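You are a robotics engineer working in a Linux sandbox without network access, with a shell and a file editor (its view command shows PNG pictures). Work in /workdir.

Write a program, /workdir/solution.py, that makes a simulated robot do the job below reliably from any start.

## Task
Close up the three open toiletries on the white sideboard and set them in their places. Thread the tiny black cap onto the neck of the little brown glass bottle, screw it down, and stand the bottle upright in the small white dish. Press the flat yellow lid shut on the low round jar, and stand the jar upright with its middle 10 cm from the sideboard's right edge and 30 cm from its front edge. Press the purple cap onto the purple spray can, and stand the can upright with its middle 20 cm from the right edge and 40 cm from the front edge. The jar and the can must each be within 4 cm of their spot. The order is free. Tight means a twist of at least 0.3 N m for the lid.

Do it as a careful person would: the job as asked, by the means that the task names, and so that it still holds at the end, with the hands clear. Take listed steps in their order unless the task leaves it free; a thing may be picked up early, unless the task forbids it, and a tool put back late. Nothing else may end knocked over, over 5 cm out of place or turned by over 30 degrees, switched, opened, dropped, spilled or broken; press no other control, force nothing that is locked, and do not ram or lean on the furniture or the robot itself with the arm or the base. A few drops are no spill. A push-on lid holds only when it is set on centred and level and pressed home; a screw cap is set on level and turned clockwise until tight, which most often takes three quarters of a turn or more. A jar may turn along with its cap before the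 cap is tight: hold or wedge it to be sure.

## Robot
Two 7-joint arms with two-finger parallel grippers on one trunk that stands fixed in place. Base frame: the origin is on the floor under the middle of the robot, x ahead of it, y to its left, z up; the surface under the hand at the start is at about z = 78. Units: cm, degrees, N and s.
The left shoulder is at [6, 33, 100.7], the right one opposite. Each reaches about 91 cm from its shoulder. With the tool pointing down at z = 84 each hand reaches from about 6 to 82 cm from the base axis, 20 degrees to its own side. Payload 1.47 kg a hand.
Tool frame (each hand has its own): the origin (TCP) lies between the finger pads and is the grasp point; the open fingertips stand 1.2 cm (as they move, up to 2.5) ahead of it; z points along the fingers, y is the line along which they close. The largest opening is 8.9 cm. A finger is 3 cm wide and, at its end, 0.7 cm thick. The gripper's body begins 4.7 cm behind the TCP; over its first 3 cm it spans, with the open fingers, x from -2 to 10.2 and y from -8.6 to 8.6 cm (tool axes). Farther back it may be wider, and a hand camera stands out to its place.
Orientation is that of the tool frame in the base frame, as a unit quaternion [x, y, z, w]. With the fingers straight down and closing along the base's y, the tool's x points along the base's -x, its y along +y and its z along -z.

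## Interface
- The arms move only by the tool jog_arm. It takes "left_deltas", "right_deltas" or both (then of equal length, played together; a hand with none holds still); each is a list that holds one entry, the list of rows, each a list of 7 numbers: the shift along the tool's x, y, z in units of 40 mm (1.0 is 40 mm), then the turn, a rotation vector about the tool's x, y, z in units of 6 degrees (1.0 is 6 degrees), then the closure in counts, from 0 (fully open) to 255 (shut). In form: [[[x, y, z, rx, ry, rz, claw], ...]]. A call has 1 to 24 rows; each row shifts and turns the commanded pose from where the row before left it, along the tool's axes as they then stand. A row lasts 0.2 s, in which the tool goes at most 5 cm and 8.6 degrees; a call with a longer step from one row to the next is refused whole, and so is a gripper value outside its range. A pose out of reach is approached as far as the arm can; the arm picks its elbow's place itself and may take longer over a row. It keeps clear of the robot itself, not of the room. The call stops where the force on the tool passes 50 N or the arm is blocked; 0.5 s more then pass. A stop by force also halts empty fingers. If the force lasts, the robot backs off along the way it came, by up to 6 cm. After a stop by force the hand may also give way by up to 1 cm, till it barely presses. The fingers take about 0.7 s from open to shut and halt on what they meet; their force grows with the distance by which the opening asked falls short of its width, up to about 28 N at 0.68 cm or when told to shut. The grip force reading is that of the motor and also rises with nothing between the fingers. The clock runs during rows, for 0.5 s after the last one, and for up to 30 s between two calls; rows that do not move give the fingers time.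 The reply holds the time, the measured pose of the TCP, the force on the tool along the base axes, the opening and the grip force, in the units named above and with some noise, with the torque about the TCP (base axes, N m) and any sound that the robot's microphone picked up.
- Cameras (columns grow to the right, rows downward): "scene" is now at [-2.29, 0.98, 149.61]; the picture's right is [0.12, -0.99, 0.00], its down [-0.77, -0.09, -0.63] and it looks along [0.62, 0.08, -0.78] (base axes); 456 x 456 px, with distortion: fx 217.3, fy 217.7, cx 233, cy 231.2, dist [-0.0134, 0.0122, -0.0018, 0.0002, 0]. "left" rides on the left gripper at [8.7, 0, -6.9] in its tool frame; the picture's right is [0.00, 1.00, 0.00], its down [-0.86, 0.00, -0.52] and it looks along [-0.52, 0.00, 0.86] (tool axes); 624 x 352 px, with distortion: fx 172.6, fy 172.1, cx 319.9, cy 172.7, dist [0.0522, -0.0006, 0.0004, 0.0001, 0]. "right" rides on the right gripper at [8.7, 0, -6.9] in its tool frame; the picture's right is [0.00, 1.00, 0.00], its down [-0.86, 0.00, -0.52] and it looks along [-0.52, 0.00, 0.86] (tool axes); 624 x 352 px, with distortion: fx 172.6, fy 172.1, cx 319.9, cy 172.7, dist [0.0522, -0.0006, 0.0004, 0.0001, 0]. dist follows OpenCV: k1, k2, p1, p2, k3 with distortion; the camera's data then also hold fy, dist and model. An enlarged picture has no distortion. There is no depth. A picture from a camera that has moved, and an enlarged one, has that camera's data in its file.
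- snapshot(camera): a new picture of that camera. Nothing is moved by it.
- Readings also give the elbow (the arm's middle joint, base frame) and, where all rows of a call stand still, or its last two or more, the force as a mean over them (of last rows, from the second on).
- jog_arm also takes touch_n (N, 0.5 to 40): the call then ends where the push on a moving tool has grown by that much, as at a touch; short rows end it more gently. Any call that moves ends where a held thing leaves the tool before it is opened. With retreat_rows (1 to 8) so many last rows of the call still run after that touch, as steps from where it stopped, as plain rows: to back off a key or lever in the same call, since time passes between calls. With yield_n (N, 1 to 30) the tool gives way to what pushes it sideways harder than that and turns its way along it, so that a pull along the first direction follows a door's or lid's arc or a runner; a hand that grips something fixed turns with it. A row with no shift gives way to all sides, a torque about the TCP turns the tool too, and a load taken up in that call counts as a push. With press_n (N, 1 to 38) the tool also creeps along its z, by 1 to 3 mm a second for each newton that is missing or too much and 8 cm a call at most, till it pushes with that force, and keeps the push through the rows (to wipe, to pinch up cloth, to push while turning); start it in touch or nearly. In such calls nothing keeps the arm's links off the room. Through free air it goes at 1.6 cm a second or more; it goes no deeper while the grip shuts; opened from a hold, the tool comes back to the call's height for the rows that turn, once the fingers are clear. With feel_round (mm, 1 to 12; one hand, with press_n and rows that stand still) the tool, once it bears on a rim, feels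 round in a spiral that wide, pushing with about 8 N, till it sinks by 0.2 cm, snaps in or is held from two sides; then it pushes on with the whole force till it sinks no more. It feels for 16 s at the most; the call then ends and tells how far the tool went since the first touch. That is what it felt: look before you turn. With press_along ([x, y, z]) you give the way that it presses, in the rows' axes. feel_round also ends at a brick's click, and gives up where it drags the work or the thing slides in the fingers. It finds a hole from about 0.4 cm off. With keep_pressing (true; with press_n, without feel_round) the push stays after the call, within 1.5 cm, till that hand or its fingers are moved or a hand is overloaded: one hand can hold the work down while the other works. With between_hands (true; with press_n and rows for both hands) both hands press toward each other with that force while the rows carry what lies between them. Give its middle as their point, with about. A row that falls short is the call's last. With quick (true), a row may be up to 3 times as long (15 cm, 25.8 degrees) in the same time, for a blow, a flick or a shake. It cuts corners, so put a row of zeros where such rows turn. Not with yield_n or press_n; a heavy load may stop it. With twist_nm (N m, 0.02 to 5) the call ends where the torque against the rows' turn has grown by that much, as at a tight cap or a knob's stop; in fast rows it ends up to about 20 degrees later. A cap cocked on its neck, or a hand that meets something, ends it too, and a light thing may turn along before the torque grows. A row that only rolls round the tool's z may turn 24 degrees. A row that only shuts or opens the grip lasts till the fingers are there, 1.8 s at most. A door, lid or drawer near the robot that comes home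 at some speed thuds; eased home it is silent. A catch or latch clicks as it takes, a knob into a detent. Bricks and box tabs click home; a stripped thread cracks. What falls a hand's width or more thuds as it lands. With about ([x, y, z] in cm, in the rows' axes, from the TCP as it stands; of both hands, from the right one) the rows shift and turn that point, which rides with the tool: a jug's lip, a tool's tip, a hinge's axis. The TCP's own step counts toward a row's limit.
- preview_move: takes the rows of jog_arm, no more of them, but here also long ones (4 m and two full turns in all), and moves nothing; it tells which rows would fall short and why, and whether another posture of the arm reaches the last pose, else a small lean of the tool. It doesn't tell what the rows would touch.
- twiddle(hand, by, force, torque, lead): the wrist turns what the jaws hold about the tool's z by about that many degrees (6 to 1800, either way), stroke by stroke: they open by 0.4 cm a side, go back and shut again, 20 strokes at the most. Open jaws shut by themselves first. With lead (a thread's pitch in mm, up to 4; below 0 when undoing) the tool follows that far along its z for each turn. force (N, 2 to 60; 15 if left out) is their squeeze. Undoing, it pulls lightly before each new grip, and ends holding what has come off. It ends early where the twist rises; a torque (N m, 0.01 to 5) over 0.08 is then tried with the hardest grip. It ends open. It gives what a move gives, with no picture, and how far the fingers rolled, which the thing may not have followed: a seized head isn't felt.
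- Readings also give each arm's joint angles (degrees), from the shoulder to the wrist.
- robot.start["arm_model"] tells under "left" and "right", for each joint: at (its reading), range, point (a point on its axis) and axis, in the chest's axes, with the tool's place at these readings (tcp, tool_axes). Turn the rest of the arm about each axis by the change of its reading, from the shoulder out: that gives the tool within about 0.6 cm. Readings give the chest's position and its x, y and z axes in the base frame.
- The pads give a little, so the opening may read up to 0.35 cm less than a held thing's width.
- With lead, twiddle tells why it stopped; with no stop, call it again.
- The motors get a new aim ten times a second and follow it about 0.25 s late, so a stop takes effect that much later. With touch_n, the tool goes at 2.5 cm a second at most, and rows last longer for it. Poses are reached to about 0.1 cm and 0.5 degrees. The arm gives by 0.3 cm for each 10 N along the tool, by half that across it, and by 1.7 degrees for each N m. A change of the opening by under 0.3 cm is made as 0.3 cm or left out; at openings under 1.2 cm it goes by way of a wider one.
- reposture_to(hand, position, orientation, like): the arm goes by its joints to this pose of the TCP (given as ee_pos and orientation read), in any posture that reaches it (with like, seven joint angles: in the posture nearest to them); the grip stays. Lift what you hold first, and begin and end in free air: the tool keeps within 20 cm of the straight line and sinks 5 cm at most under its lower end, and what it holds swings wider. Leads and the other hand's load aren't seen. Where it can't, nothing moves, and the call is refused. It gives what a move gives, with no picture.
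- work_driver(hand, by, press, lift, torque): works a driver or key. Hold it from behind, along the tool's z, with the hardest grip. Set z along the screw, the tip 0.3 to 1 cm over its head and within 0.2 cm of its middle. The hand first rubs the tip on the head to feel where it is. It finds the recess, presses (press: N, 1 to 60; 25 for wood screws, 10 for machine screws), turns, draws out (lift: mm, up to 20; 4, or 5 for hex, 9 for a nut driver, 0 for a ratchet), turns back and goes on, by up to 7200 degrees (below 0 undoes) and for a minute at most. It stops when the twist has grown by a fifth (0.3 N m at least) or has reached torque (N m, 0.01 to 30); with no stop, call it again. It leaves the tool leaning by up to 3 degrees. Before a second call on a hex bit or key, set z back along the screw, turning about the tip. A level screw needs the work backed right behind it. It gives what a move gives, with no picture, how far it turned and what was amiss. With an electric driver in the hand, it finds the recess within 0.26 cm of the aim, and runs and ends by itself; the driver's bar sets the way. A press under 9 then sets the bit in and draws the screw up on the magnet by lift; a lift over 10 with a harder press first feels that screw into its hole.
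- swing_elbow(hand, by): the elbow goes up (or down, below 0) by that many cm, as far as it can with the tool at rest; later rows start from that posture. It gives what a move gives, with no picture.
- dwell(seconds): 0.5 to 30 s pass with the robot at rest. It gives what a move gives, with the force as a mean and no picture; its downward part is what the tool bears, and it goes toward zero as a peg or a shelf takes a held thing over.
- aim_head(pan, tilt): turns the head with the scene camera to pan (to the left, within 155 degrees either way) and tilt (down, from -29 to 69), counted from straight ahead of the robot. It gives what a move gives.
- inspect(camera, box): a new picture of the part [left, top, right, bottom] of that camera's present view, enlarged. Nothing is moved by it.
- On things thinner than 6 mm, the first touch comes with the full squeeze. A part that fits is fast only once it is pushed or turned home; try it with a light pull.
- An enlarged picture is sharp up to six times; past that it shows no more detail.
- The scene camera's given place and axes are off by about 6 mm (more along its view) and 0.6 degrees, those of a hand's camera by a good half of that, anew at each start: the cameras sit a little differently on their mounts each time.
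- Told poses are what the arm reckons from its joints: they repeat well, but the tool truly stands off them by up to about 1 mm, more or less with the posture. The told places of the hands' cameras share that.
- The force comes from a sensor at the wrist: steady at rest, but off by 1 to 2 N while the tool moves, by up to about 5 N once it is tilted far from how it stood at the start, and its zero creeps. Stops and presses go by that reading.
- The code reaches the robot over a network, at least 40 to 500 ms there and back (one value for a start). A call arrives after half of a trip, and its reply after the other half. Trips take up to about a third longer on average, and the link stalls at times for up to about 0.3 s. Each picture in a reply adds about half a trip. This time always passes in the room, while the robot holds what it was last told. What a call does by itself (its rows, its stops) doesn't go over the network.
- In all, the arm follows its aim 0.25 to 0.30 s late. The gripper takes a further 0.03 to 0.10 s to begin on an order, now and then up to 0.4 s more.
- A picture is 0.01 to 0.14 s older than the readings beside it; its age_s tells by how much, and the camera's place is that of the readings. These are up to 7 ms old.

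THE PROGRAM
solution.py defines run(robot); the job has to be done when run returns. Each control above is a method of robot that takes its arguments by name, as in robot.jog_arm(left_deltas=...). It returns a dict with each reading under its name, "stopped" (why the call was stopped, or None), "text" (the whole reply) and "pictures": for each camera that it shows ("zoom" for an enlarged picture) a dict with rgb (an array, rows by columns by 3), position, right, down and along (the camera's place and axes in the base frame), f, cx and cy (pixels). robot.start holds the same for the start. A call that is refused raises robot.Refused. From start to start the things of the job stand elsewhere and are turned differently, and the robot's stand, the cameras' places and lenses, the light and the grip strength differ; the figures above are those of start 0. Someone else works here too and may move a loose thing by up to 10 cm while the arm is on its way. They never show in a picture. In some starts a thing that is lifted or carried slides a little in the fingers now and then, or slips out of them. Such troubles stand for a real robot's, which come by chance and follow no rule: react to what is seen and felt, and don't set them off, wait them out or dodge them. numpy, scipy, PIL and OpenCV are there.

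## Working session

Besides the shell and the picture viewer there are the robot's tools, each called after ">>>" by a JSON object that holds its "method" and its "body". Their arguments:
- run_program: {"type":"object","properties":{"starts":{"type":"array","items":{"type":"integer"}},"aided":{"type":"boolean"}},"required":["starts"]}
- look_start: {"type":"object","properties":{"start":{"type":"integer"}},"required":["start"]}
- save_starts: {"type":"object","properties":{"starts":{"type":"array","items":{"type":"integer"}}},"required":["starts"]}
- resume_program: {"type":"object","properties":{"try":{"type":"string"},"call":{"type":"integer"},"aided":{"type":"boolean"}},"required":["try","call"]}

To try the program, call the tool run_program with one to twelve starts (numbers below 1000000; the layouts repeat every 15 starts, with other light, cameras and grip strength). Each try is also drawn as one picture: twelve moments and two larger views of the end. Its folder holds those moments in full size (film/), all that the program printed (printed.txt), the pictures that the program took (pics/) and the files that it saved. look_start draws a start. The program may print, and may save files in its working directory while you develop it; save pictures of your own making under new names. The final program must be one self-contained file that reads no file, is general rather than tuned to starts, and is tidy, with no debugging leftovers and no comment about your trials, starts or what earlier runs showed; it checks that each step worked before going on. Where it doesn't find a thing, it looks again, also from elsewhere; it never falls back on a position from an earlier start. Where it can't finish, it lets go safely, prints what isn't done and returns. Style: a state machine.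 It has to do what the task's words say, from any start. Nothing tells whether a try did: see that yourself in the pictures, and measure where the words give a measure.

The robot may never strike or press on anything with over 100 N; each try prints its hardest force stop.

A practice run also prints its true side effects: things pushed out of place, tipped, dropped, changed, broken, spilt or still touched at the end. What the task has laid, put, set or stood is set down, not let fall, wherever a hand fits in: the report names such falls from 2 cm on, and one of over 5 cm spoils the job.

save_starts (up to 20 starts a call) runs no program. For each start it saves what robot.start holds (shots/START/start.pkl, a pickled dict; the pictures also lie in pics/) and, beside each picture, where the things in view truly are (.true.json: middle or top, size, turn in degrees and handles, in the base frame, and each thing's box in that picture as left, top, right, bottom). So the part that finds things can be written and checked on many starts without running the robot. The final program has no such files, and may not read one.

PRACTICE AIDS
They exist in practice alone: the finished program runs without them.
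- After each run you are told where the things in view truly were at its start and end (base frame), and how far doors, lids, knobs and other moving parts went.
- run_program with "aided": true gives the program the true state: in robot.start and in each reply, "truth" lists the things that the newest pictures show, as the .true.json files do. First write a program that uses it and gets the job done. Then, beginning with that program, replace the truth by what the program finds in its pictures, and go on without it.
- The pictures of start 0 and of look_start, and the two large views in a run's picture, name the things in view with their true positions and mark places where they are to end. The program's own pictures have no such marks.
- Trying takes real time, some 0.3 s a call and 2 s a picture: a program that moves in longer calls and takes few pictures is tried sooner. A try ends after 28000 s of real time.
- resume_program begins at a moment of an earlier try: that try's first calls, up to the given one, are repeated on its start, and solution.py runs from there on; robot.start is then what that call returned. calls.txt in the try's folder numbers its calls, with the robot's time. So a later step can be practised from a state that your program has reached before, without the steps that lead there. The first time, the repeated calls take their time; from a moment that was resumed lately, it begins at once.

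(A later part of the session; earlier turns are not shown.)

>>> {"method": "run_program", "body": {"starts": [0,13], "aided": true}}

```text
start 0: the program ran to its end; ended at 1635 s after 689 calls; force stops 0; side effects: none; picture: runs/017_start0/film.png
truly, at the start (base frame, cm): oil dropper bottle middle [59.1, 6.8, 82.0], turned 58.0 degrees; trinket dish middle [89.4, 16.0, 79.2], turned -151.0 degrees; body butter jar middle [59.4, -11.3, 80.5], turned 25.0 degrees; white sideboard top top [68.0, 45.0, 78.0], turned -90.0 degrees; hair spray can middle [46.3, 27.9, 85.7], turned 94.0 degrees; lid middle [46.0, -10.0, 78.5], turned -90.0 degrees; lid middle [47.0, 5.0, 78.9], turned -90.0 degrees; lid middle [46.0, 20.0, 80.1], turned -90.0 degrees
truly, at the end (base frame, cm): oil dropper bottle middle [59.1, 6.8, 82.0], turned 58.0 degrees; trinket dish middle [89.4, 16.0, 79.2], turned -151.0 degrees; body butter jar middle [59.4, -11.3, 80.5], turned 25.0 degrees; white sideboard top top [68.0, 45.0, 78.0], turned -90.0 degrees; hair spray can middle [46.3, 27.9, 85.7], turned 94.0 degrees; lid middle [46.0, 20.0, 80.1], turned -90.0 degrees; tail comb middle [39.5, -57.0, 75.9], turned -82.0 degrees
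truly, parts that move: sideboard right door turns from 0 (shut) to 88 (open) degrees: 0 at the start, 0 to 0 on the way, 0 at the end
CALIBRATE: the yellow lid is not where it was expected
CALIBRATE: the yellow lid is not where it was expected
CALIBRATE: the yellow lid is not where it was expected
CALIBRATE: the yellow lid is not where it was expected
CALIBRATE: the yellow lid is not where it was expected
CALIBRATE: the yellow lid is not where it was expected
CALIBRATE: the yellow lid is not where it was expected
CALIBRATE: the yellow lid is not where it was expected
CALIBRATE: the yellow lid is not where it was expected
CALIBRATE: the yellow lid is not where it was expected
CALIBRATE: the yellow lid is not where it was expected
CALIBRATE: the yellow lid is not where it was expected
CALIBRATE: the yellow lid is not where it was expected
CALIBRATE: the yellow lid is not where it was expected
CALIBRATE: the yellow lid is not where it was expected
CALIBRATE: the yellow lid is not where it was expected
CALIBRATE: the yellow lid is not where it was expected
CALIBRATE: the yellow lid is not where it was expected
CALIBRATE: the yellow lid is not where it was expected
CALIBRATE: the yellow lid is not where it was expected
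CALIBRATE: the yellow lid is not where it was expected
CALIBRATE: the yellow lid is not where it was expected
CALIBRATE: the yellow lid is not where it was expected
CALIBRATE: the yellow lid is not where it was expected
CALIBRATE: the yellow lid is not where it was expected
Not done: the yellow lid is not fast on the jar.
Not done: the jar is not in its place.
Not done: the purple cap is not fast on the can.
Not done: the can is not in its place.
Not done: the black cap is not fast on the bottle.
Not done: the bottle is not in its place.

start 13: the program ran to its end; ended at 562 s after 193 calls; force stops 0; side effects: none; picture: runs/017_start13/film.png
truly, at the start (base frame, cm): oil dropper bottle middle [59.0, -2.7, 82.0], turned -79.0 degrees; trinket dish middle [74.7, 8.9, 79.2], turned 140.0 degrees; body butter jar middle [56.0, -13.3, 80.5], turned -47.0 degrees; white sideboard top top [63.0, 40.0, 78.0], turned -90.0 degrees; hair spray can middle [62.5, 21.6, 85.7], turned 88.0 degrees; lid middle [41.0, 15.0, 80.1], turned -90.0 degrees; lid middle [42.0, 0.0, 78.9], turned -90.0 degrees; lid middle [41.0, -15.0, 78.5], turned -90.0 degrees
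truly, at the end (base frame, cm): oil dropper bottle middle [59.0, -2.7, 82.0], turned -79.0 degrees; trinket dish middle [74.7, 8.9, 79.2], turned 140.0 degrees; body butter jar middle [56.0, -13.3, 80.5], turned -47.0 degrees; white sideboard top top [63.0, 40.0, 78.0], turned -90.0 degrees; hair spray can middle [62.5, 21.6, 85.7], turned 88.0 degrees; lid middle [41.0, 15.0, 80.1], turned -90.0 degrees; lid middle [41.0, -15.0, 78.5], turned -90.0 degrees; tail comb middle [34.5, -62.0, 75.9], turned -82.0 degrees
CALIBRATE: the yellow lid is not where it was expected
CALIBRATE: the yellow lid is not where it was expected
CALIBRATE: the yellow lid is not where it was expected
CALIBRATE: the yellow lid is not where it was expected
CALIBRATE: the yellow lid is not where it was expected
CALIBRATE: the yellow lid is not where it was expected
CALIBRATE: the yellow lid is not where it was expected
CALIBRATE: the yellow lid is not where it was expected
CALIBRATE: the yellow lid is not where it was expected
CALIBRATE: the yellow lid is not where it was expected
CALIBRATE: the yellow lid is not where it was expected
CALIBRATE: the yellow lid is not where it was expected
CALIBRATE: the yellow lid is not where it was expected
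CALIBRATE: the yellow lid is not where it was expected
CALIBRATE: the yellow lid is not where it was expected
CALIBRATE: the yellow lid is not where it was expected
CALIBRATE: the yellow lid is not where it was expected
CALIBRATE: the yellow lid is not where it was expected
CALIBRATE: the yellow lid is not where it was expected
CALIBRATE: the yellow lid is not where it was expected
CALIBRATE: the yellow lid is not where it was expected
CALIBRATE: the yellow lid is not where it was expected
CALIBRATE: the yellow lid is not where it was expected
CALIBRATE: the yellow lid is not where it was expected
CALIBRATE: the yellow lid is not where it was expected
Not done: the yellow lid is not fast on the jar.
Not done: the jar is not in its place.
Not done: the purple cap is not fast on the can.
Not done: the can is not in its place.
Not done: the black cap is not fast on the bottle.
Not done: the bottle is not in its place.
```

```bash
cd /workdir; ls runs | tail -5; ls runs/017_start0 | head -30; grep '@' runs/017_start0/log.txt | head -60
```

```text
016_start548
016_start659
016_start760
017_start0
017_start13
007_scene.pkl
010_sight4.0_yellowlid.pkl
012_sight1.6_yellowlid.pkl
014_sight1.6_yellowlid.pkl
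016_sight1.6_yellowlid.pkl
018_sight1.6_yellowlid.pkl
020_sight1.6_yellowlid.pkl
025_sight4.0_yellowlid.pkl
027_sight1.6_yellowlid.pkl
029_sight1.6_yellowlid.pkl
031_sight1.6_yellowlid.pkl
033_scene.pkl
036_sight4.0_yellowlid.pkl
038_sight1.6_yellowlid.pkl
040_sight1.6_yellowlid.pkl
042_sight1.6_yellowlid.pkl
044_sight1.6_yellowlid.pkl
046_sight1.6_yellowlid.pkl
051_sight4.0_yellowlid.pkl
053_sight1.6_yellowlid.pkl
055_sight1.6_yellowlid.pkl
057_sight1.6_yellowlid.pkl
060_scene.pkl
063_sight4.0_yellowlid.pkl
065_sight1.6_yellowlid.pkl
067_sight1.6_yellowlid.pkl
069_sight1.6_yellowlid.pkl
071_sight1.6_yellowlid.pkl
073_sight1.6_yellowlid.pkl
078_sight4.0_yellowlid.pkl
@ STATE survey 1.2 
@ search head yellow lid 35 fit 0.59 [46.03 -9.63]  [0.03 0.37]
@ search head purple cap 35 fit 0.60 [45.98 20.07]  [-0.02  0.07]
@ search head can 35 fit 0.50 [46.35 28.02]  [0.05 0.12]
@ search head bottle 35 fit 0.51 [58.94  7.01]  [-0.16  0.21]
@ search head jar 35 fit 0.62 [ 59.45 -10.91]  [0.05 0.39]
@ search head dish 35 fit 0.64 [89.02 16.29]  [-0.38  0.29]
@ search head black cap 35 fit 0.74 [47.01  5.21]  [0.01 0.21]
@ STATE calibrate 16.0 
@ sight left yellow lid 4.0 fit 0.65 [ 46.46 -10.45]  [ 0.46 -0.45]
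@ sight left yellow lid 1.6 fit 0.52 [46.31 -9.55]  [0.31 0.45]
@ sight left yellow lid 1.6 fit 0.67 [ 45.73 -10.1 ]  [-0.27 -0.1 ]
@ sight left yellow lid 1.6 fit 0.54 [ 45.62 -10.28]  [-0.38 -0.28]
@ sight left yellow lid 1.6 fit 0.40 [46.16 -9.55]  [0.16 0.45]
@ sight left yellow lid 1.6 fit 0.38 [ 46.78 -10.32]  [ 0.78 -0.32]
@ mount left [ 0.34 -0.38  0.11  0.25 -0.19  0.01]
@ sight right yellow lid 4.0 fit 0.70 [45.63 -9.6 ]  [-0.37  0.4 ]
@ sight right yellow lid 1.6 fit 0.62 [46.66 -9.79]  [0.66 0.21]
@ sight right yellow lid 1.6 fit 0.48 [ 45.97 -10.52]  [-0.03 -0.52]
@ sight right yellow lid 1.6 fit 0.35 [ 46.04 -10.24] LOST [-0.03 -0.52]
@ TROUBLE the yellow lid is not where it was expected
@ STATE recover 81.0 
@ STATE survey 81.0 
@ search head purple cap 1 fit 0.60 [45.98 20.07]  [-0.02  0.07]
@ search head can 1 fit 0.50 [46.35 28.02]  [0.05 0.12]
@ search head bottle 1 fit 0.51 [58.86  7.01]  [-0.16  0.21]
@ search head jar 1 fit 0.62 [ 59.38 -10.84]  [0.05 0.39]
@ search head dish 1 fit 0.62 [89.02 16.29]  [-0.38  0.29]
@ search head black cap 1 fit 0.74 [47.01  5.21]  [0.01 0.21]
@ search head yellow lid 35 fit 0.59 [46.03 -9.63]  [0.03 0.37]
@ STATE calibrate 86.0 
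@ sight left yellow lid 4.0 fit 0.65 [ 46.2  -10.06]  [ 0.2  -0.06]
@ sight left yellow lid 1.6 fit 0.50 [ 46.16 -10.04]  [ 0.16 -0.04]
@ sight left yellow lid 1.6 fit 0.65 [ 46.18 -10.1 ]  [ 0.18 -0.1 ]
@ sight left yellow lid 1.6 fit 0.65 [ 46.1  -10.11]  [ 0.1  -0.11]
@ sight left yellow lid 1.6 fit 0.59 [ 46.16 -10.11]  [ 0.16 -0.11]
@ sight left yellow lid 1.6 fit 0.61 [ 46.12 -10.1 ]  [ 0.12 -0.1 ]
@ mount left [ 0.36 -0.31  0.14  0.04 -0.14 -0.01]
@ sight right yellow lid 4.0 fit 0.69 [45.68 -9.54]  [-0.32  0.46]
@ sight right yellow lid 1.6 fit 0.65 [46.62 -9.8 ]  [0.62 0.2 ]
@ sight right yellow lid 1.6 fit 0.48 [ 45.97 -10.53]  [-0.03 -0.53]
@ sight right yellow lid 1.6 fit 0.34 [ 46.04 -10.29] LOST [-0.03 -0.53]
@ TROUBLE the yellow lid is not where it was expected
@ STATE recover 142.8 
@ STATE survey 142.8 
@ search head purple cap 1 fit 0.60 [45.98 20.07]  [-0.02  0.07]
@ search head can 1 fit 0.50 [46.35 28.02]  [0.05 0.12]
@ search head bottle 1 fit 0.52 [58.94  7.01]  [-0.16  0.21]
@ search head jar 1 fit 0.61 [ 59.38 -10.91]  [0.05 0.39]
@ search head dish 1 fit 0.64 [89.02 16.29]  [-0.38  0.29]
@ search head black cap 1 fit 0.74 [47.01  5.21]  [0.01 0.21]
@ search head yellow lid 35 fit 0.60 [46.03 -9.69]  [0.03 0.31]
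@ STATE calibrate 150.5 
@ sight left yellow lid 4.0 fit 0.64 [ 46.12 -10.12]  [ 0.12 -0.12]
@ sight left yellow lid 1.6 fit 0.48 [46.23 -9.95]  [0.23 0.05]
@ sight left yellow lid 1.6 fit 0.64 [ 46.18 -10.06]  [ 0.18 -0.06]
@ sight left yellow lid 1.6 fit 0.66 [ 46.16 -10.1 ]  [ 0.16 -0.1 ]
@ sight left yellow lid 1.6 fit 0.60 [ 46.1  -10.05]  [ 0.1  -0.05]
@ sight left yellow lid 1.6 fit 0.61 [ 46.21 -10.03]  [ 0.21 -0.03]
@ mount left [ 0.27 -0.38  0.11  0.18 -0.41 -0.11]
```

```bash
cd /workdir; cat dev/parts/p0_head.py dev/parts/p1_things.py dev/parts/p2_arm.py
```

```text
"""Closes the bottle, the jar and the spray can on the sideboard and stands them in their places.

A state machine (class Job) picks the next step that can be done, looks at the thing again just before
touching it, and checks every step by sight, sound or feel.  Units: cm, degrees, N; base frame.
"""
import enum
import functools
import itertools
import math
from dataclasses import dataclass, replace

import cv2
import numpy as np
from scipy import ndimage, optimize
from scipy.spatial.transform import Rotation

TOP = 78.0                  # height of the sideboard's top
TRAVEL_Z = TOP + 22.0       # an empty hand at this height clears everything on it
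SPOTS = {"jar": (30.0, 10.0), "can": (40.0, 20.0)}      # from the front edge, from the right edge
LID_OF = {"jar": "yellow lid", "can": "purple cap", "bottle": "black cap"}
UP = np.array([0.0, 0.0, 1.0])


class Trouble(Exception):
    """A step did not go as expected."""


# ---------------------------------------------------------------------------------------------- things

@dataclass(frozen=True)
class Shape:
    """A round thing standing upright."""
    radius: float
    height: float
    width: float            # between the pads, where it is gripped
    grip: float             # height of the fingertips over its foot when it is gripped from above

    def outline(self, foot, margin=0.0):
        angles = np.linspace(0, 2 * np.pi, 16, endpoint=False)
        ring = (self.radius + margin) * np.stack([np.cos(angles), np.sin(angles), 0 * angles], 1)
        return foot + np.vstack([ring, ring + self.height * UP])


SHAPES = {
    "yellow lid": Shape(3.6, 1.0, 7.2, 0.15),
    "purple cap": Shape(2.4, 4.3, 4.7, 1.0),
    "black cap": Shape(1.2, 1.8, 2.35, 0.25),
    "jar": Shape(3.2, 4.9, 6.4, 2.2),
    "can": Shape(2.4, 15.4, 4.8, 9.8),
    "bottle": Shape(1.6, 8.0, 3.15, 2.6),
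    "dish": Shape(5.5, 2.4, 11.0, 0.0),
    "closed jar": Shape(3.6, 5.3, 7.2, 2.6),
    "closed can": Shape(2.4, 16.6, 4.8, 10.8),
    "closed bottle": Shape(1.6, 8.4, 3.15, 2.8),
}
SEAT = {"jar": 4.3, "can": 12.3, "bottle": 6.6}     # height of the lid's lower edge when it is home
DISH_FLOOR = 0.8


@dataclass(eq=False)
class Thing:
    name: str
    xy: np.ndarray = None       # where it was last seen or put
    foot: float = TOP
    lost: bool = True
    closed: bool = False        # of a container: its lid is on it,
    fast: bool = False          # the lid is pressed home or screwed tight,
    placed: bool = False        # and it stands in its place

    @property
    def kind(self):
        return "closed " + self.name if self.closed else self.name

    @property
    def shape(self):
        return SHAPES[self.kind]

    @property
    def base(self):
        return np.array([*self.xy, self.foot])


def separate(things):
    """All things but the lids that are on their containers."""
    used = [lid for name, lid in LID_OF.items() if things[name].closed]
    return [thing for name, thing in things.items() if name not in used]


@dataclass
class Board:
    """The sideboard's top."""
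    corner: np.ndarray          # the front right one
    inward: np.ndarray          # from the front edge to the back
    depth: float = 66.0

    @property
    def axes(self):
        return np.array([self.inward, [-self.inward[1], self.inward[0]]])

    def spot(self, from_front, from_right):
        return self.corner + np.array([from_front, from_right]) @ self.axes

    def local(self, xy):
        return (np.asarray(xy) - self.corner) @ self.axes.T


# ------------------------------------------------------------------------------------------------ arms

FULL_OPENING = 8.87
SHUT = 255


@dataclass(frozen=True)
class Pose:
    """A tool pose: fingers down, leant by tilt about their closing line, then turned by yaw about z."""
    pos: np.ndarray
    yaw: float
    tilt: float = 0.0

    @property
    def axes(self):
        cy, sy, ct, st = (f(math.radians(a)) for a in (self.yaw, self.tilt) for f in (math.cos, math.sin))
        return np.array([[-cy * ct, -sy, cy * st], [-sy * ct, cy, sy * st], [-st, 0.0, -ct]])

    def moved(self, shift):
        return replace(self, pos=self.pos + shift)

    def at_height(self, z):
        return replace(self, pos=np.array([*self.pos[:2], z]))

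    def toward(self, other, share):
        return Pose(*(a + (b - a) * share for a, b in
                      ((self.pos, other.pos), (self.yaw, other.yaw), (self.tilt, other.tilt))))


def tip_reach(opening):
    """How far the fingertips stand ahead of the TCP."""
    return float(np.interp(opening, [0, 1.9, 3.3, 4.7, 6.1, 7.5, 8.87], [2.45, 2.54, 2.48, 2.36, 2.09, 1.73, 1.21]))


def box_points(xs, ys, zs):
    grid = [np.linspace(a, b, max(2, math.ceil((b - a) / 1.5) + 1)) for a, b in (xs, ys, zs)]
    points = np.array(list(itertools.product(*grid)))
    return points[np.any((points == points.min(0)) | (points == points.max(0)), axis=1)]


PALM = box_points((-2.4, 2.4), (-5.4, 5.4), (-8.0, -4.8))
HAND_BODY = np.vstack([box_points((-2.9, 2.9), (-5.4, 5.4), (-8.0, -4.6)),
                       box_points((-3.8, 3.8), (-5.2, 5.2), (-14.5, -9.5)),
                       box_points((-3.8, 3.8), (-4.5, 4.5), (-28.0, -16.0))[::3],
                       box_points((-5.4, -4.0), (-2.0, 2.0), (-11.6, -7.4)),
                       box_points((7.4, 11.1), (-1.4, 1.4), (-9.4, -5.8)),
                       box_points((4.5, 6.5), (-0.5, 0.5), (-11.0, -9.0))])


@functools.cache
def finger_points(opening):
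    inner, tip, knee = opening / 2, tip_reach(opening), 5.6 + 0.34 * opening
    finger = np.vstack([box_points((-1.5, 1.5), (inner, inner + 0.7), (tip - 1.3, tip)),
                        box_points((-1.5, 1.5), (inner, inner + 1.5), (tip - 5.5, tip - 1.3)),
                        [(x, inner + 1.5 + s * (knee - inner - 1.5), tip - 3.3 - s * 3.6)
                         for x in (-1.2, 1.2) for s in (0.33, 0.67, 1.0)]])
    return finger, finger * [1, -1, 1]


class Link:
    """The robot, with its newest readings and the sounds heard since they were last cleared."""

    def __init__(self, robot):
        self.robot = robot
        self.reading = robot.start
        self.heard = ""

    def call(self, control, **arguments):
        try:
            reply = getattr(self.robot, control)(**arguments)
        except self.robot.Refused as refusal:
            raise Trouble(f"{control} was refused: {refusal}") from None
        if "left_ee_pos" in reply:
            self.reading = reply
        self.heard += " " + str(reply.get("heard", ""))
        return reply


class Arm:
    """One arm.  Keeps the pose last commanded, since jog_arm takes steps from there."""

    WRIST_BACK, WRIST_OFFSET, LONGEST = 24.7, 7.6, 64.0
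    PLAIN_POSTURE = [0.0, -39.0, 0.0, 127.0, 0.0, 91.0, 0.0]

    def __init__(self, link, side):
        self.link, self.side = link, side
        self.sign = 1 if side == "left" else -1
        start = link.robot.start
        self.shoulder = np.array(start["chest position"]) + start["arm_model"][side]["point"][0]
        self.claw = 0
        self.held = None            # the Thing in the fingers
        self.held_at = None         # the middle of its foot, in tool axes
        self.aim_pos, self.aim_axes = self.measured()
        self.pose = Pose(self.aim_pos, 0.0)
        self.adopt_reading()
        spin = self.read("joint angles")[6] + 180
        self.pose = replace(self.pose, yaw=self.pose.yaw + 360 * round(
            (self.bearing(self.aim_pos) + self.sign * spin - self.pose.yaw) / 360))

    def read(self, name):
        return self.link.reading[f"{self.side}_{name}"]

    def measured(self):
        return np.array(self.read("ee_pos"), float), Rotation.from_quat(self.read("orientation")).as_matrix()

    def solids(self):
        """The fingers and the palm, each as a cloud of points."""
        pos, axes = self.measured()
        return [pos + part @ axes.T for part in (*finger_points(round(self.read("opening") + 0.4, 1)), PALM)]

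    def held_foot(self):
        pos, axes = self.measured()
        return pos + axes @ self.held_at

    def adopt_reading(self):
        """Takes the measured pose for the commanded one, as the robot does after a stop."""
        self.aim_pos, self.aim_axes = self.measured()
        axes = self.aim_axes
        yaw = math.degrees(math.atan2(-axes[0, 1], axes[1, 1]))
        yaw += 360 * round((self.pose.yaw - yaw) / 360)
        self.pose = Pose(self.aim_pos, yaw, math.degrees(math.atan2(-axes[2, 0], -axes[2, 2])))

    def bearing(self, pos):
        return math.degrees(math.atan2(pos[1] - self.shoulder[1], pos[0] - self.shoulder[0]))

    def pose_at(self, pos, spin, tilt=0.0):
        """The pose whose last joint is spin degrees from where the camera faces the arm's own shoulder."""
        return Pose(np.array(pos, float), self.bearing(pos) + self.sign * spin, tilt)

    def wrist(self, pose):
        """Where the forearm ends when the tool has this pose."""
        along = pose.axes[:, 2]
        back = pose.pos - self.WRIST_BACK * along
        inward = self.shoulder - back - (self.shoulder - back) @ along * along
        return back + self.WRIST_OFFSET * inward / np.linalg.norm(inward)

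    def stretch(self, pose):
        return float(np.linalg.norm(self.wrist(pose) - self.shoulder))

    def reaches(self, pose):
        return 24.0 < self.stretch(pose) < self.LONGEST

    def within_reach(self, pose):
        """The pose, drawn toward the shoulder as far as it has to be."""
        while self.stretch(pose) > self.LONGEST - 2.0:
            pose = pose.moved(0.02 * (self.shoulder - pose.pos) * [1, 1, 0])
        return pose

    def jog(self, rows, **options):
        return self.link.call("jog_arm", **{f"{self.side}_deltas": [rows]}, **options)

    def move(self, *path, step=4.0, turn=8.0, **options):
        """Goes through the poses in straight lines.  True if a stop that was asked for ended the move."""
        poses, last = [], self.pose
        for pose in path:
            swing = math.hypot(pose.yaw - last.yaw, pose.tilt - last.tilt)
            count = math.ceil(max(np.linalg.norm(pose.pos - last.pos) / step, swing / turn) - 1e-3)
            poses += [last.toward(pose, (i + 1) / count) for i in range(count)]
            last = pose
        for first in range(0, len(poses), 24):
            rows, pos, axes = [], self.aim_pos, self.aim_axes
            for pose in poses[first:first + 24]:
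                spin = Rotation.from_matrix(axes.T @ pose.axes).as_rotvec(degrees=True)
                rows.append([*(axes.T @ (pose.pos - pos) / 4.0).tolist(), *(spin / 6.0).tolist(), self.claw])
                pos, axes = pose.pos, pose.axes
            stopped = self.jog(rows, **options)["stopped"]
            self.pose, self.aim_pos, self.aim_axes = pose, pos, axes
            astray = np.linalg.norm(self.measured()[0] - pos) > 1.0
            if stopped or astray:
                self.adopt_reading()
            self.check_hold()
            if stopped and "asked" in stopped:
                return True
            if stopped or astray:
                raise Trouble(f"the {self.side} arm did not get there: {stopped or 'it fell short'}")
        return False

    def settle(self, pose):
        """Goes to a pose in free air, and makes up for what it missed."""
        self.move(pose, step=2.0)
        if np.linalg.norm(self.measured()[0] - pose.pos) > 0.05:
            self.adopt_reading()
            self.move(pose)

    def rise(self, by):
        self.move(self.pose.moved(by * UP), step=2.0)

    def feel_round(self, force):
        self.jog([[0.0] * 6 + [self.claw]] * 3, press_n=force, feel_round=3)
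        self.adopt_reading()
        self.check_hold()

    def set_claw(self, claw):
        self.claw = claw
        self.jog([[0.0] * 6 + [claw]])

    def open_to(self, opening):
        self.held = None
        self.set_claw(int(np.clip(round(SHUT * (1 - opening / FULL_OPENING)), 0, SHUT)))

    def grip(self, thing):
        self.set_claw(SHUT)
        if abs(self.read("opening") - thing.shape.width) > 0.35:
            raise Trouble(f"the fingers closed to {self.read('opening')} cm on the {thing.name}")
        pos, axes = self.measured()
        self.held, self.held_at = thing, axes.T @ (thing.base - pos) * [1, 0, 1]

    def check_hold(self):
        if self.held and self.read("opening") < self.held.shape.width / 2:
            thing, self.held = self.held, None
            thing.xy, thing.lost = self.held_foot()[:2], True
            raise Trouble(f"the {thing.name} left the fingers")

    def pose_for(self, foot, like):
        """The pose, turned as like, that brings the held thing's foot to the given point."""
        return replace(like, pos=np.asarray(foot) - like.axes @ self.held_at)

    def travel(self, goal):
        """Up, across and down.  The hand turns at the end that is nearer its shoulder."""
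        here = self.pose.at_height(max(self.pose.pos[2], TRAVEL_Z))
        there = goal.at_height(max(goal.pos[2], TRAVEL_Z))
        nearer = np.linalg.norm(here.pos - self.shoulder) < np.linalg.norm(there.pos - self.shoulder)
        middle = here.toward(there, 0.3 if nearer else 0.7)
        turned = there if nearer else here
        self.move(here, replace(turned, pos=middle.pos), there, goal)

    def park(self):
        """Goes out of the way, and into the plain posture if the elbow has wandered."""
        rest = self.pose_at(self.shoulder + [27.0, 6.0 * self.sign, 10.0], 180.0, self.pose.tilt if self.held else 0.0)
        if np.linalg.norm(self.pose.pos - rest.pos) > 2:
            self.travel(rest)
        if not self.held and np.abs(np.array(self.read("joint angles")) - self.PLAIN_POSTURE).max() > 45:
            self.reposture(rest, self.PLAIN_POSTURE)

    def reposture(self, pose, joints):
        self.link.call("reposture_to", hand=self.side, position=pose.pos.tolist(), like=joints,
                       orientation=Rotation.from_matrix(pose.axes).as_quat().tolist())
        self.pose = pose
        self.adopt_reading()

    def raise_elbow(self):
        if self.read("elbow")[2] < self.shoulder[2] + 12.0:
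            self.link.call("swing_elbow", hand=self.side, by=20.0)
```

```bash
cd /workdir; cat dev/parts/p3a_vision.py dev/parts/p3b_looks.py
```

```text
# ---------------------------------------------------------------------------------------------- vision

@dataclass(frozen=True)
class Look:
    """How a round thing looks: its profile (radius, height) from the foot up, and circles drawn on it.

    Each edge names the cue in which it shows and the usual step of that cue from outside to inside;
    a step of either sign is written with the cue "any"."""
    profile: tuple              # (radius, height, cue, step); the cue holds from this corner to the next
    rings: tuple = ()           # (radius, height, cue, step)
    pale: bool = False          # it is never dark inside

    def raised(self, by):
        return Look(*(tuple((r, z + by, *edge) for r, z, *edge in part) for part in (self.profile, self.rings)))

    def under(self, lid):
        """This thing with the lid on it."""
        seat = lid.profile[0][1]
        return Look(tuple(corner for corner in self.profile if corner[1] < seat) + lid.profile,
                    tuple(ring for ring in self.rings if ring[1] < seat) + lid.rings)

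    def edges(self, eye):
        """Points, outward normals, cues and steps of the edges seen from the eye (own axes, foot at 0)."""
        radii, heights = np.array([corner[:2] for corner in self.profile]).T
        away, bearing = max(math.hypot(*eye[:2]), 1e-6), math.atan2(eye[1], eye[0])
        corners = np.array([(0.0, heights[0]), *zip(radii, heights), (0.0, heights[-1])])
        slopes = np.diff(corners, axis=0)
        rows = []

        def circle(radius):
            count = int(12 + 10 * radius)
            return (np.arange(count) + 0.5) * 2 * np.pi / count

        def facing(i, angles):
            return slopes[i, 1] * (away * np.cos(angles) - corners[i, 0]) > slopes[i, 0] * (eye[2] - corners[i, 1])

        for radius, z, *edge in self.rings:
            rows += [(radius, z, a, 0.0, 0.0, 1.0, *edge) for a in circle(radius)]
        for i, (radius, z, *edge) in enumerate(self.profile):
            angles = circle(radius)
            rows += [(radius, z, a, 0.0, 0.0, -1.0, *edge) for a in angles[facing(i, angles) != facing(i + 1, angles)]]
            dr, dz = slopes[i + 1]
            grazing = (radius + dr / dz * (eye[2] - z)) / away if dz > 0.3 else 2.0
            if abs(grazing) < 1:
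                count = math.ceil(dz * away / np.linalg.norm(eye) / 0.5)
                rows += [(radius + s * dr, z + s * dz, side * math.acos(grazing), dr, dz, -1.0, *edge)
                         for s in (np.arange(count) + 0.5) / count for side in (-1, 1)]
        r, z, angle, dr, dz, drawn, cues, steps = (np.array(column) for column in zip(*rows))
        radial = np.stack([np.cos(angle + bearing), np.sin(angle + bearing), 0 * angle], 1)
        points = r[:, None] * radial + z[:, None] * UP
        tangents = np.where(dz[:, None] > 0, dr[:, None] * radial + dz[:, None] * UP, np.cross(UP, radial))
        sight = eye - points
        sight /= np.linalg.norm(sight, axis=1, keepdims=True)
        normals = np.cross(tangents, sight)
        inside = np.where(drawn > 0, z, np.clip(z, heights[0] + 0.4, heights[-1] - 0.4))[:, None] * UP
        normals *= (np.sign(np.sum(normals * (points - inside), 1)) / np.linalg.norm(normals, axis=1))[:, None]
        ray = points[:, None] + np.arange(0.25, 18.0, 0.25)[:, None] * sight[:, None]
        solid = np.interp(ray[..., 2], heights, radii, left=0, right=0) - 0.08
        seen = ~np.any(np.hypot(ray[..., 0], ray[..., 1]) < solid, axis=1) & (cues != "")
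        return points[seen], normals[seen], cues[seen], steps[seen]


class Picture:
    """An undistorted picture with its camera, as cues that do not depend on the light."""

    def __init__(self, rgb, eye, axes, focal, centre, white):
        self.eye, self.axes, self.focal, self.centre = eye, axes, focal, centre
        red, green, blue = np.moveaxis(rgb / white, 2, 0).astype(np.float32)
        level = (red + green + blue) / 3 + 0.1
        self.cues = {"bright": np.log(level), "warm": (red - blue) / level,
                     "purple": ((red + blue) / 2 - green) / level}
        self.cues["any"] = self.cues["bright"]
        self.cues["plum"] = self.cues["purple"] - 0.25 * self.cues["bright"]
        self.hidden = np.zeros(rgb.shape[:2], np.float32)
        self.slopes = {}

    def project(self, points):
        local = (points - self.eye) @ self.axes.T
        return self.centre + self.focal * local[..., :2] / np.maximum(local[..., 2:], 0.5)

    def soft(self, cue, blur):
        return cv2.GaussianBlur(self.cues[cue], (0, 0), blur)

    def hide(self, solids):
        """From now on, leaves out of account what these clouds of points cover."""
        self.hidden[:] = 0
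        for points in solids:
            cv2.fillConvexPoly(self.hidden, cv2.convexHull(self.project(points).round().astype(np.int32)), 1.0)

    @staticmethod
    def sample(image, pixels, outside=0.0):
        return cv2.remap(image, pixels.astype(np.float32), None, cv2.INTER_LINEAR, borderValue=outside)

    def slope(self, cue, blur):
        """The cue's gradient, scaled so that it gives the height of a sharp step."""
        if (cue, blur) not in self.slopes:
            gradient = np.dstack(np.gradient(self.soft(cue, blur))[::-1])
            self.slopes[cue, blur] = gradient * np.float32(2.5 * math.hypot(blur, 0.8))
        return self.slopes[cue, blur]

    def match(self, look, feet, grain, turn=np.eye(3)):
        """For each of some points close together, how well a thing standing there fits (0 to 1)."""
        middle = feet.mean(0)
        points, normals, cues, steps = look.edges((self.eye - middle) @ turn)
        points, normals = points @ turn.T, normals @ turn.T
        ends = self.project(middle + points + 0.01 * np.array([normals, np.cross(normals, self.eye - middle - points)]))
        across, along = ends - self.project(middle + points)
        blur = 2 ** (round(2 * math.log2(max(60 * grain * np.median(np.linalg.norm(across, axis=1)), 0.8))) / 2)
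        along /= np.linalg.norm(along, axis=1, keepdims=True)
        inward = along[:, ::-1] * [1, -1]
        inward *= -np.sign(np.sum(inward * across, 1, keepdims=True))
        pixels = self.project(feet[:, None] + points)
        shown = 1 - self.sample(self.hidden, pixels, 1.0)
        fit = np.zeros(shown.shape)
        for cue in set(cues):
            own = cues == cue
            slope = self.sample(self.slope(cue, blur), pixels[:, own])
            rise, skew = np.sum(slope * inward[own], 2), np.sum(slope * along[own], 2)
            rise = np.abs(rise) if cue == "any" else rise * np.sign(steps[own])
            rise = np.maximum(rise - np.abs(skew), 0)
            fit[:, own] = rise / (rise + np.abs(steps[own]) / 2)
        if look.pale:
            inside = self.project(feet[:, None] + (points + points.mean(0)) / 2)
            dark = (self.sample(self.cues["bright"], inside) < -0.6) * (1 - self.sample(self.hidden, inside))
            fit[dark.mean(1) > 0.45] = 0
        return np.sum(fit * shown, 1) / np.maximum(shown.sum(1), 0.7 * len(points))

    def refine(self, look, foot, reach, ways=np.eye(3)[:2], turn=np.eye(3), finest=0.02):
        """(fit, foot) of the best fit within reach of the foot, shifting it along the given ways."""
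        grain, count = min(reach / 3, 0.3), max(3, math.ceil(reach / 0.3))
        while True:
            grid = np.array(list(itertools.product(range(-count, count + 1), repeat=len(ways))))
            feet = foot + grain * grid @ ways
            fits = self.match(look, feet, max(grain, 0.05), turn)
            foot = feet[np.argmax(fits)]
            if grain <= finest:
                return float(fits.max()), foot
            grain, count = grain / 2, 3


LOOKS = {
    "yellow lid": Look(((3.5, 0.0, "warm", 0.6), (3.57, 0.85, "warm", 0.8), (3.45, 0.95, "warm", 0.8)),
                       ((2.58, 0.9, "bright", -0.5), (2.25, 0.9, "bright", 0.8))),
    "purple cap": Look(((2.38, 0.0, "plum", 0.45), (2.31, 3.92, "plum", 0.45), (2.1, 4.3, "plum", 0.45))),
    "black cap": Look(((1.15, 0.0, "bright", -0.8), (1.14, 1.68, "bright", -0.8), (1.01, 1.8, "bright", -0.8))),
    "jar": Look(((3.1, 0.0, "any", 0.15), (3.2, 4.9, "any", 0.1)),
                ((3.08, 4.95, "bright", -0.15), (3.15, 4.9, "warm", 0.1), (3.0, 3.5, "warm", 0.1)), pale=True),
    "can": Look(((2.4, 0.0, "any", 0.3), (2.38, 12.1, "any", 0.2), (1.45, 13.9, "", 0), (1.45, 14.4, "", 0),
                 (0.75, 14.41, "", 0), (0.75, 15.3, "", 0)),
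                ((1.6, 14.28, "bright", -0.4), (0.85, 15.0, "bright", 0.4), (2.35, 12.0, "purple", -0.15))),
    "bottle": Look(((1.6, 0.0, "any", 0.2), (1.6, 4.6, "bright", -0.3), (0.9, 5.7, "warm", 0.2),
                    (0.95, 7.7, "", 0), (0.85, 8.0, "", 0)),
                   ((0.88, 8.0, "bright", -0.4), (0.65, 8.0, "bright", 0.4), (1.55, 4.45, "warm", 0.2))),
    "neck": Look(((0.95, 6.3, "", 0), (0.95, 6.4, "warm", 0.2), (0.95, 7.92, "warm", 0.2), (0.9, 8.02, "warm", 0.2)),
                 ((0.62, 8.02, "bright", 0.4),)),
    "dish": Look(((3.0, 0.0, "any", 0.1), (5.52, 2.25, "warm", 0.1), (5.45, 2.4, "warm", 0.1)), pale=True),
}
LOOKS.update({"closed " + name: LOOKS[name].under(LOOKS[lid].raised(SEAT[name])) for name, lid in LID_OF.items()})
```

```bash
cd /workdir; cat dev/parts/p3c_eyes.py
```

```text
SEARCH_ORDER = ("yellow lid", "purple cap", "can", "bottle", "jar", "dish", "black cap")    # the plainest first
# The least fit that counts as a find: in a search, and close up where the thing is expected.
SURE = {"yellow lid": (0.36, 0.36), "purple cap": (0.43, 0.36), "black cap": (0.53, 0.4), "jar": (0.45, 0.38),
        "can": (0.34, 0.22), "bottle": (0.38, 0.35), "neck": (0.33, 0.33), "dish": (0.45, 0.3),
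        "closed jar": (0.38, 0.36), "closed can": (0.38, 0.3), "closed bottle": (0.44, 0.28)}


def told_pose(view):
    axes = Rotation.from_matrix([view["right"], view["down"], view["along"]]).as_matrix()
    return np.array(view["position"], float), axes


def corrected(eye, axes, error):
    """A camera's pose, shifted and turned by the six numbers of its mount's error."""
    return eye + error[:3] @ axes, Rotation.from_rotvec(error[3:], degrees=True).as_matrix() @ axes


class Camera:
    """Takes enlarged pictures.  view is one of its full pictures, carrier() the pose of what bears it."""

    def __init__(self, link, name, view, carrier=lambda: (np.zeros(3), np.eye(3))):
        self.link, self.name, self.carrier = link, name, carrier
        (pos, axes), (eye, own_axes) = carrier(), told_pose(view)
        self.eye, self.axes = (eye - pos) @ axes, own_axes @ axes
        self.lens = np.array([[view["f"], 0, view["cx"]], [0, view.get("fy", view["f"]), view["cy"]], [0, 0, 1.0]])
        self.distortion = np.array(view.get("dist", np.zeros(5)), float)
        self.size = np.array(view["rgb"].shape[1::-1])
        self.error = np.zeros(6)
        self.white = None           # the colour of the sideboard, which fills most of its first picture

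    def shoot(self, points):
        """A picture that takes in these points."""
        pos, axes = self.carrier()
        local = ((points - pos) @ axes - self.eye) @ self.axes.T
        rays = np.c_[np.clip(local[:, :2] / np.maximum(local[:, 2:], 0.5), -2.5, 2.5), np.ones(len(local))]
        pixels = cv2.projectPoints(rays, np.zeros(3), np.zeros(3), self.lens, self.distortion)[0][:, 0]
        low = np.clip(pixels.min(0), 0, self.size - 20)
        box = [int(edge) for edge in (*low, *np.clip(pixels.max(0), low + 20, self.size))]
        view = self.link.call("inspect", camera=self.name, box=box)["pictures"]["zoom"]
        if self.white is None:
            colours = view["rgb"].reshape(-1, 3)
            ranked = colours[np.argsort(colours.sum(1))]
            self.white = np.median(ranked[len(ranked) // 2:len(ranked) * 9 // 10], 0)
        return Picture(view["rgb"], *corrected(*told_pose(view), self.error), view["f"],
                       np.array([view["cx"], view["cy"]]), self.white)


class Eyes:
    """Finds the things: all at once with the head's camera, and exactly with those on the hands."""

    IN_FRONT = np.array([(x, y, TOP) for x in (28.0, 105.0) for y in (-42.0, 42.0)])
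    LID_TOP = 0.9 * UP

    def __init__(self, link, arms, things):
        self.things = things
        self.hands = {arm: Camera(link, arm.side, link.robot.start["pictures"][arm.side], arm.measured)
                      for arm in arms}
        link.call("aim_head", pan=0, tilt=52)
        self.head = Camera(link, "scene", link.call("snapshot", camera="scene")["pictures"]["scene"])
        self.overview = self.board = None

    def standing(self):
        return [thing for thing in separate(self.things) if all(thing is not arm.held for arm in self.hands)]

    def in_the_way(self, wanted, arm=None):
        """Outlines of the other things, and of what is on the arm that bears the camera."""
        solids = [thing.shape.outline(thing.base, 0.3) for thing in self.standing()
                  if not thing.lost and thing is not wanted and thing.name != "dish"]
        if arm:
            solids += arm.solids() + ([arm.held.shape.outline(arm.held_foot())] if arm.held else [])
        return solids

    def search(self, picture, thing, middles, arm=None):
        """Looks for the thing within 6 cm of the middles, and notes whether and where it is found."""
        picture.hide(self.in_the_way(thing, arm))
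        fit, foot = max((picture.refine(LOOKS[thing.kind], np.array([*xy, thing.foot]), 6.0, finest=0.08)
                         for xy in middles), key=lambda found: found[0])
        found = fit >= SURE[thing.kind][0]
        if found and (thing.lost or np.linalg.norm(foot[:2] - thing.xy) > 1.3):
            thing.xy = foot[:2]
        thing.lost = not found

    def survey(self):
        """Brings all things up to date from the head's camera."""
        self.overview = picture = self.head.shoot(self.IN_FRONT)
        self.board = self.find_board(picture)
        everywhere = [self.board.spot(a, b) for a in range(7, 60, 12) for b in range(7, 90, 12)]
        for thing in self.standing():
            if not thing.lost:
                self.search(picture, thing, [thing.xy])
        for thing in self.standing():
            if thing.lost:
                self.search(picture, thing, everywhere)
        for name, lid in LID_OF.items():
            self.reconsider(picture, self.things[name], self.things[lid], everywhere)

    def reconsider(self, picture, container, lid, everywhere):
        """A container that is not found may have lost its lid, or gained one that is not found either."""
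        if container.lost and (container.closed or lid.lost):
            other_way = [replace(container, closed=not container.closed, fast=False), replace(lid, lost=True)]
            sought = other_way if container.closed else other_way[:1]
            for thing in sought:
                self.search(picture, thing, everywhere)
            if not any(thing.lost for thing in sought):
                for thing, found in zip((container, lid), other_way):
                    vars(thing).update(vars(found))

    @staticmethod
    def find_board(picture):
        def edge(start, outward):
            """Where the bright top ends for good, on the way outward from the start."""
            way = np.array([*start, TOP]) + np.arange(0, 70, 0.1)[:, None] * outward
            strip = way[:, None] + np.linspace(-9, 9, 19)[:, None] * np.cross(UP, outward)
            level = np.percentile(picture.sample(picture.cues["bright"], picture.project(strip), -1.0), 75, axis=1)
            beyond = np.lib.stride_tricks.sliding_window_view(level[10:], 90).max(1)
            drops = np.flatnonzero(level[:len(beyond)] - beyond > 0.25)
            if not len(drops):
                raise Trouble("an edge of the sideboard is not to be seen")
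            return way[drops[0] + 10, :2]

        front = edge((65.0, -10.0), (-1, 0, 0))
        near, far = (edge((front[0] + ahead, 0.0), (0, -1, 0)) for ahead in (12.0, 48.0))
        inward = (far - near) / np.linalg.norm(far - near)
        return Board(near + (front - near) @ inward * inward, inward)

    def clutter(self):
        """Low cylinders (x, y, radius, top) over all that is coloured or dark and is no known thing."""
        picture, board = self.overview, self.board
        picture.hide([thing.shape.outline(thing.base + lift * UP, 1.8)
                      for thing in self.standing() if not thing.lost for lift in (0.0, 1.0)])
        bright, warm, purple = (picture.soft(cue, 1.5) for cue in ("bright", "warm", "purple"))
        odd = ((np.hypot(warm, purple) > 0.12) | (bright < -0.75)) * (1 - picture.hidden)
        cells = np.array([board.spot(a, b) for a in np.arange(3, board.depth - 2, 2) for b in range(3, 100, 2)])
        within = np.array([(x, y, TOP) for x in (-0.7, 0, 0.7) for y in (-0.7, 0, 0.7)])
        share = picture.sample(odd, picture.project(np.c_[cells, np.zeros(len(cells))][:, None] + within)).mean(1)
        return np.array([(*xy, 1.5, TOP + 4.8) for xy in cells[share > 0.25]]).reshape(-1, 4)

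    def look_out(self, arm, xy, things):
        """Looks for the things round this point with the hand's camera."""
        picture = self.hands[arm].shoot(Shape(16.0, 6.0, 0.0, 0.0).outline(np.array([*xy, TOP])))
        for thing in things:
            self.search(picture, thing, [xy + (a, b) for a in (-6, 6) for b in (-6, 6)], arm)

    def sight(self, arm, thing, reach, part=None):
        """Measures where a thing stands that is expected within reach of its known place."""
        picture = self.hands[arm].shoot(thing.shape.outline(thing.base, 2 * reach))
        picture.hide(self.in_the_way(thing, arm))
        fit, foot = picture.refine(LOOKS[part or thing.kind], thing.base, reach)
        if fit < SURE[part or thing.kind][1]:
            thing.lost = True
            raise Trouble(f"the {thing.name} is not where it was expected")
        thing.xy = foot[:2]
        return picture

    def watch_held(self, arm):
        """Sees how far the held thing has slid down in the fingers, and tells the arm."""
        thing, foot = arm.held, arm.held_foot()
        picture = self.hands[arm].shoot(np.vstack([thing.shape.outline(foot - down * UP, 1.0) for down in (0, 2)]))
        picture.hide(arm.solids())
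        slides = np.arange(-0.3, 3.5, 0.15)
        play = np.array([(x, y, 0.0) for x in (-0.12, 0, 0.12) for y in (-0.12, 0, 0.12)])
        fits = np.array([picture.match(LOOKS[thing.kind], foot - slide * UP + play, 0.12).max() for slide in slides])
        if fits.max() < fits[slides < 0.4].max() + 0.035:
            return 0.0
        slide = float(slides[np.argmax(fits)])
        arm.held_at = arm.held_at - slide * UP @ arm.measured()[1]
        return slide

    def locate_lid(self, arm, reach):
        """The camera's pose and the top of the yellow lid in its axes, the range by the lid's seeming size."""
        lid = self.things["yellow lid"]
        picture = self.sight(arm, lid, reach)
        ray = lid.base + self.LID_TOP - picture.eye
        ways = np.array([(1, 0, 0), (0, 1, 0), 6 * ray / np.linalg.norm(ray)])
        _, foot = picture.refine(LOOKS[lid.kind], lid.base, 0.3, ways, finest=0.005)
        return picture.eye, picture.axes, picture.axes @ (foot + self.LID_TOP - picture.eye)

    def calibrate_hand(self, arm, sightings):
        """Finds the error of the camera's mount for which all sightings of the yellow lid agree."""
        lid = self.things["yellow lid"]

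        def misfits(guess):
            rows = []
            for eye, axes, seen in sightings:
                eye, axes = corrected(eye, axes, guess[:6])
                due = axes @ (np.array([*guess[6:], TOP]) + self.LID_TOP - eye)
                rows += [*(due - seen * due[2] / seen[2])[:2] / 0.03, (1 - seen[2] / due[2]) / 0.004]
            return np.array([*rows, *guess[:6] / 0.4])

        best = optimize.least_squares(misfits, [*np.zeros(6), *lid.xy], loss="soft_l1", f_scale=2).x
        if np.sqrt(np.mean(misfits(best)[:-6] ** 2)) > 2.5:
            raise Trouble("the views of the yellow lid do not agree")
        self.hands[arm].error += best[:6]
        lid.xy = best[6:]

    def calibrate_head(self):
        """Turns the head's camera so that it sees the yellow lid where the hands have found it."""
        lid = self.things["yellow lid"]
        picture = self.head.shoot(self.IN_FRONT)
        fit, foot = picture.refine(LOOKS[lid.kind], lid.base, 4.0)
        if fit < SURE[lid.kind][0]:
            raise Trouble("the yellow lid is not where it was expected")
        true, seen = (picture.axes @ (point - picture.eye) for point in (lid.base, foot))
        self.head.error[3:] += np.degrees(np.cross(true, seen) / (true @ seen))
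```

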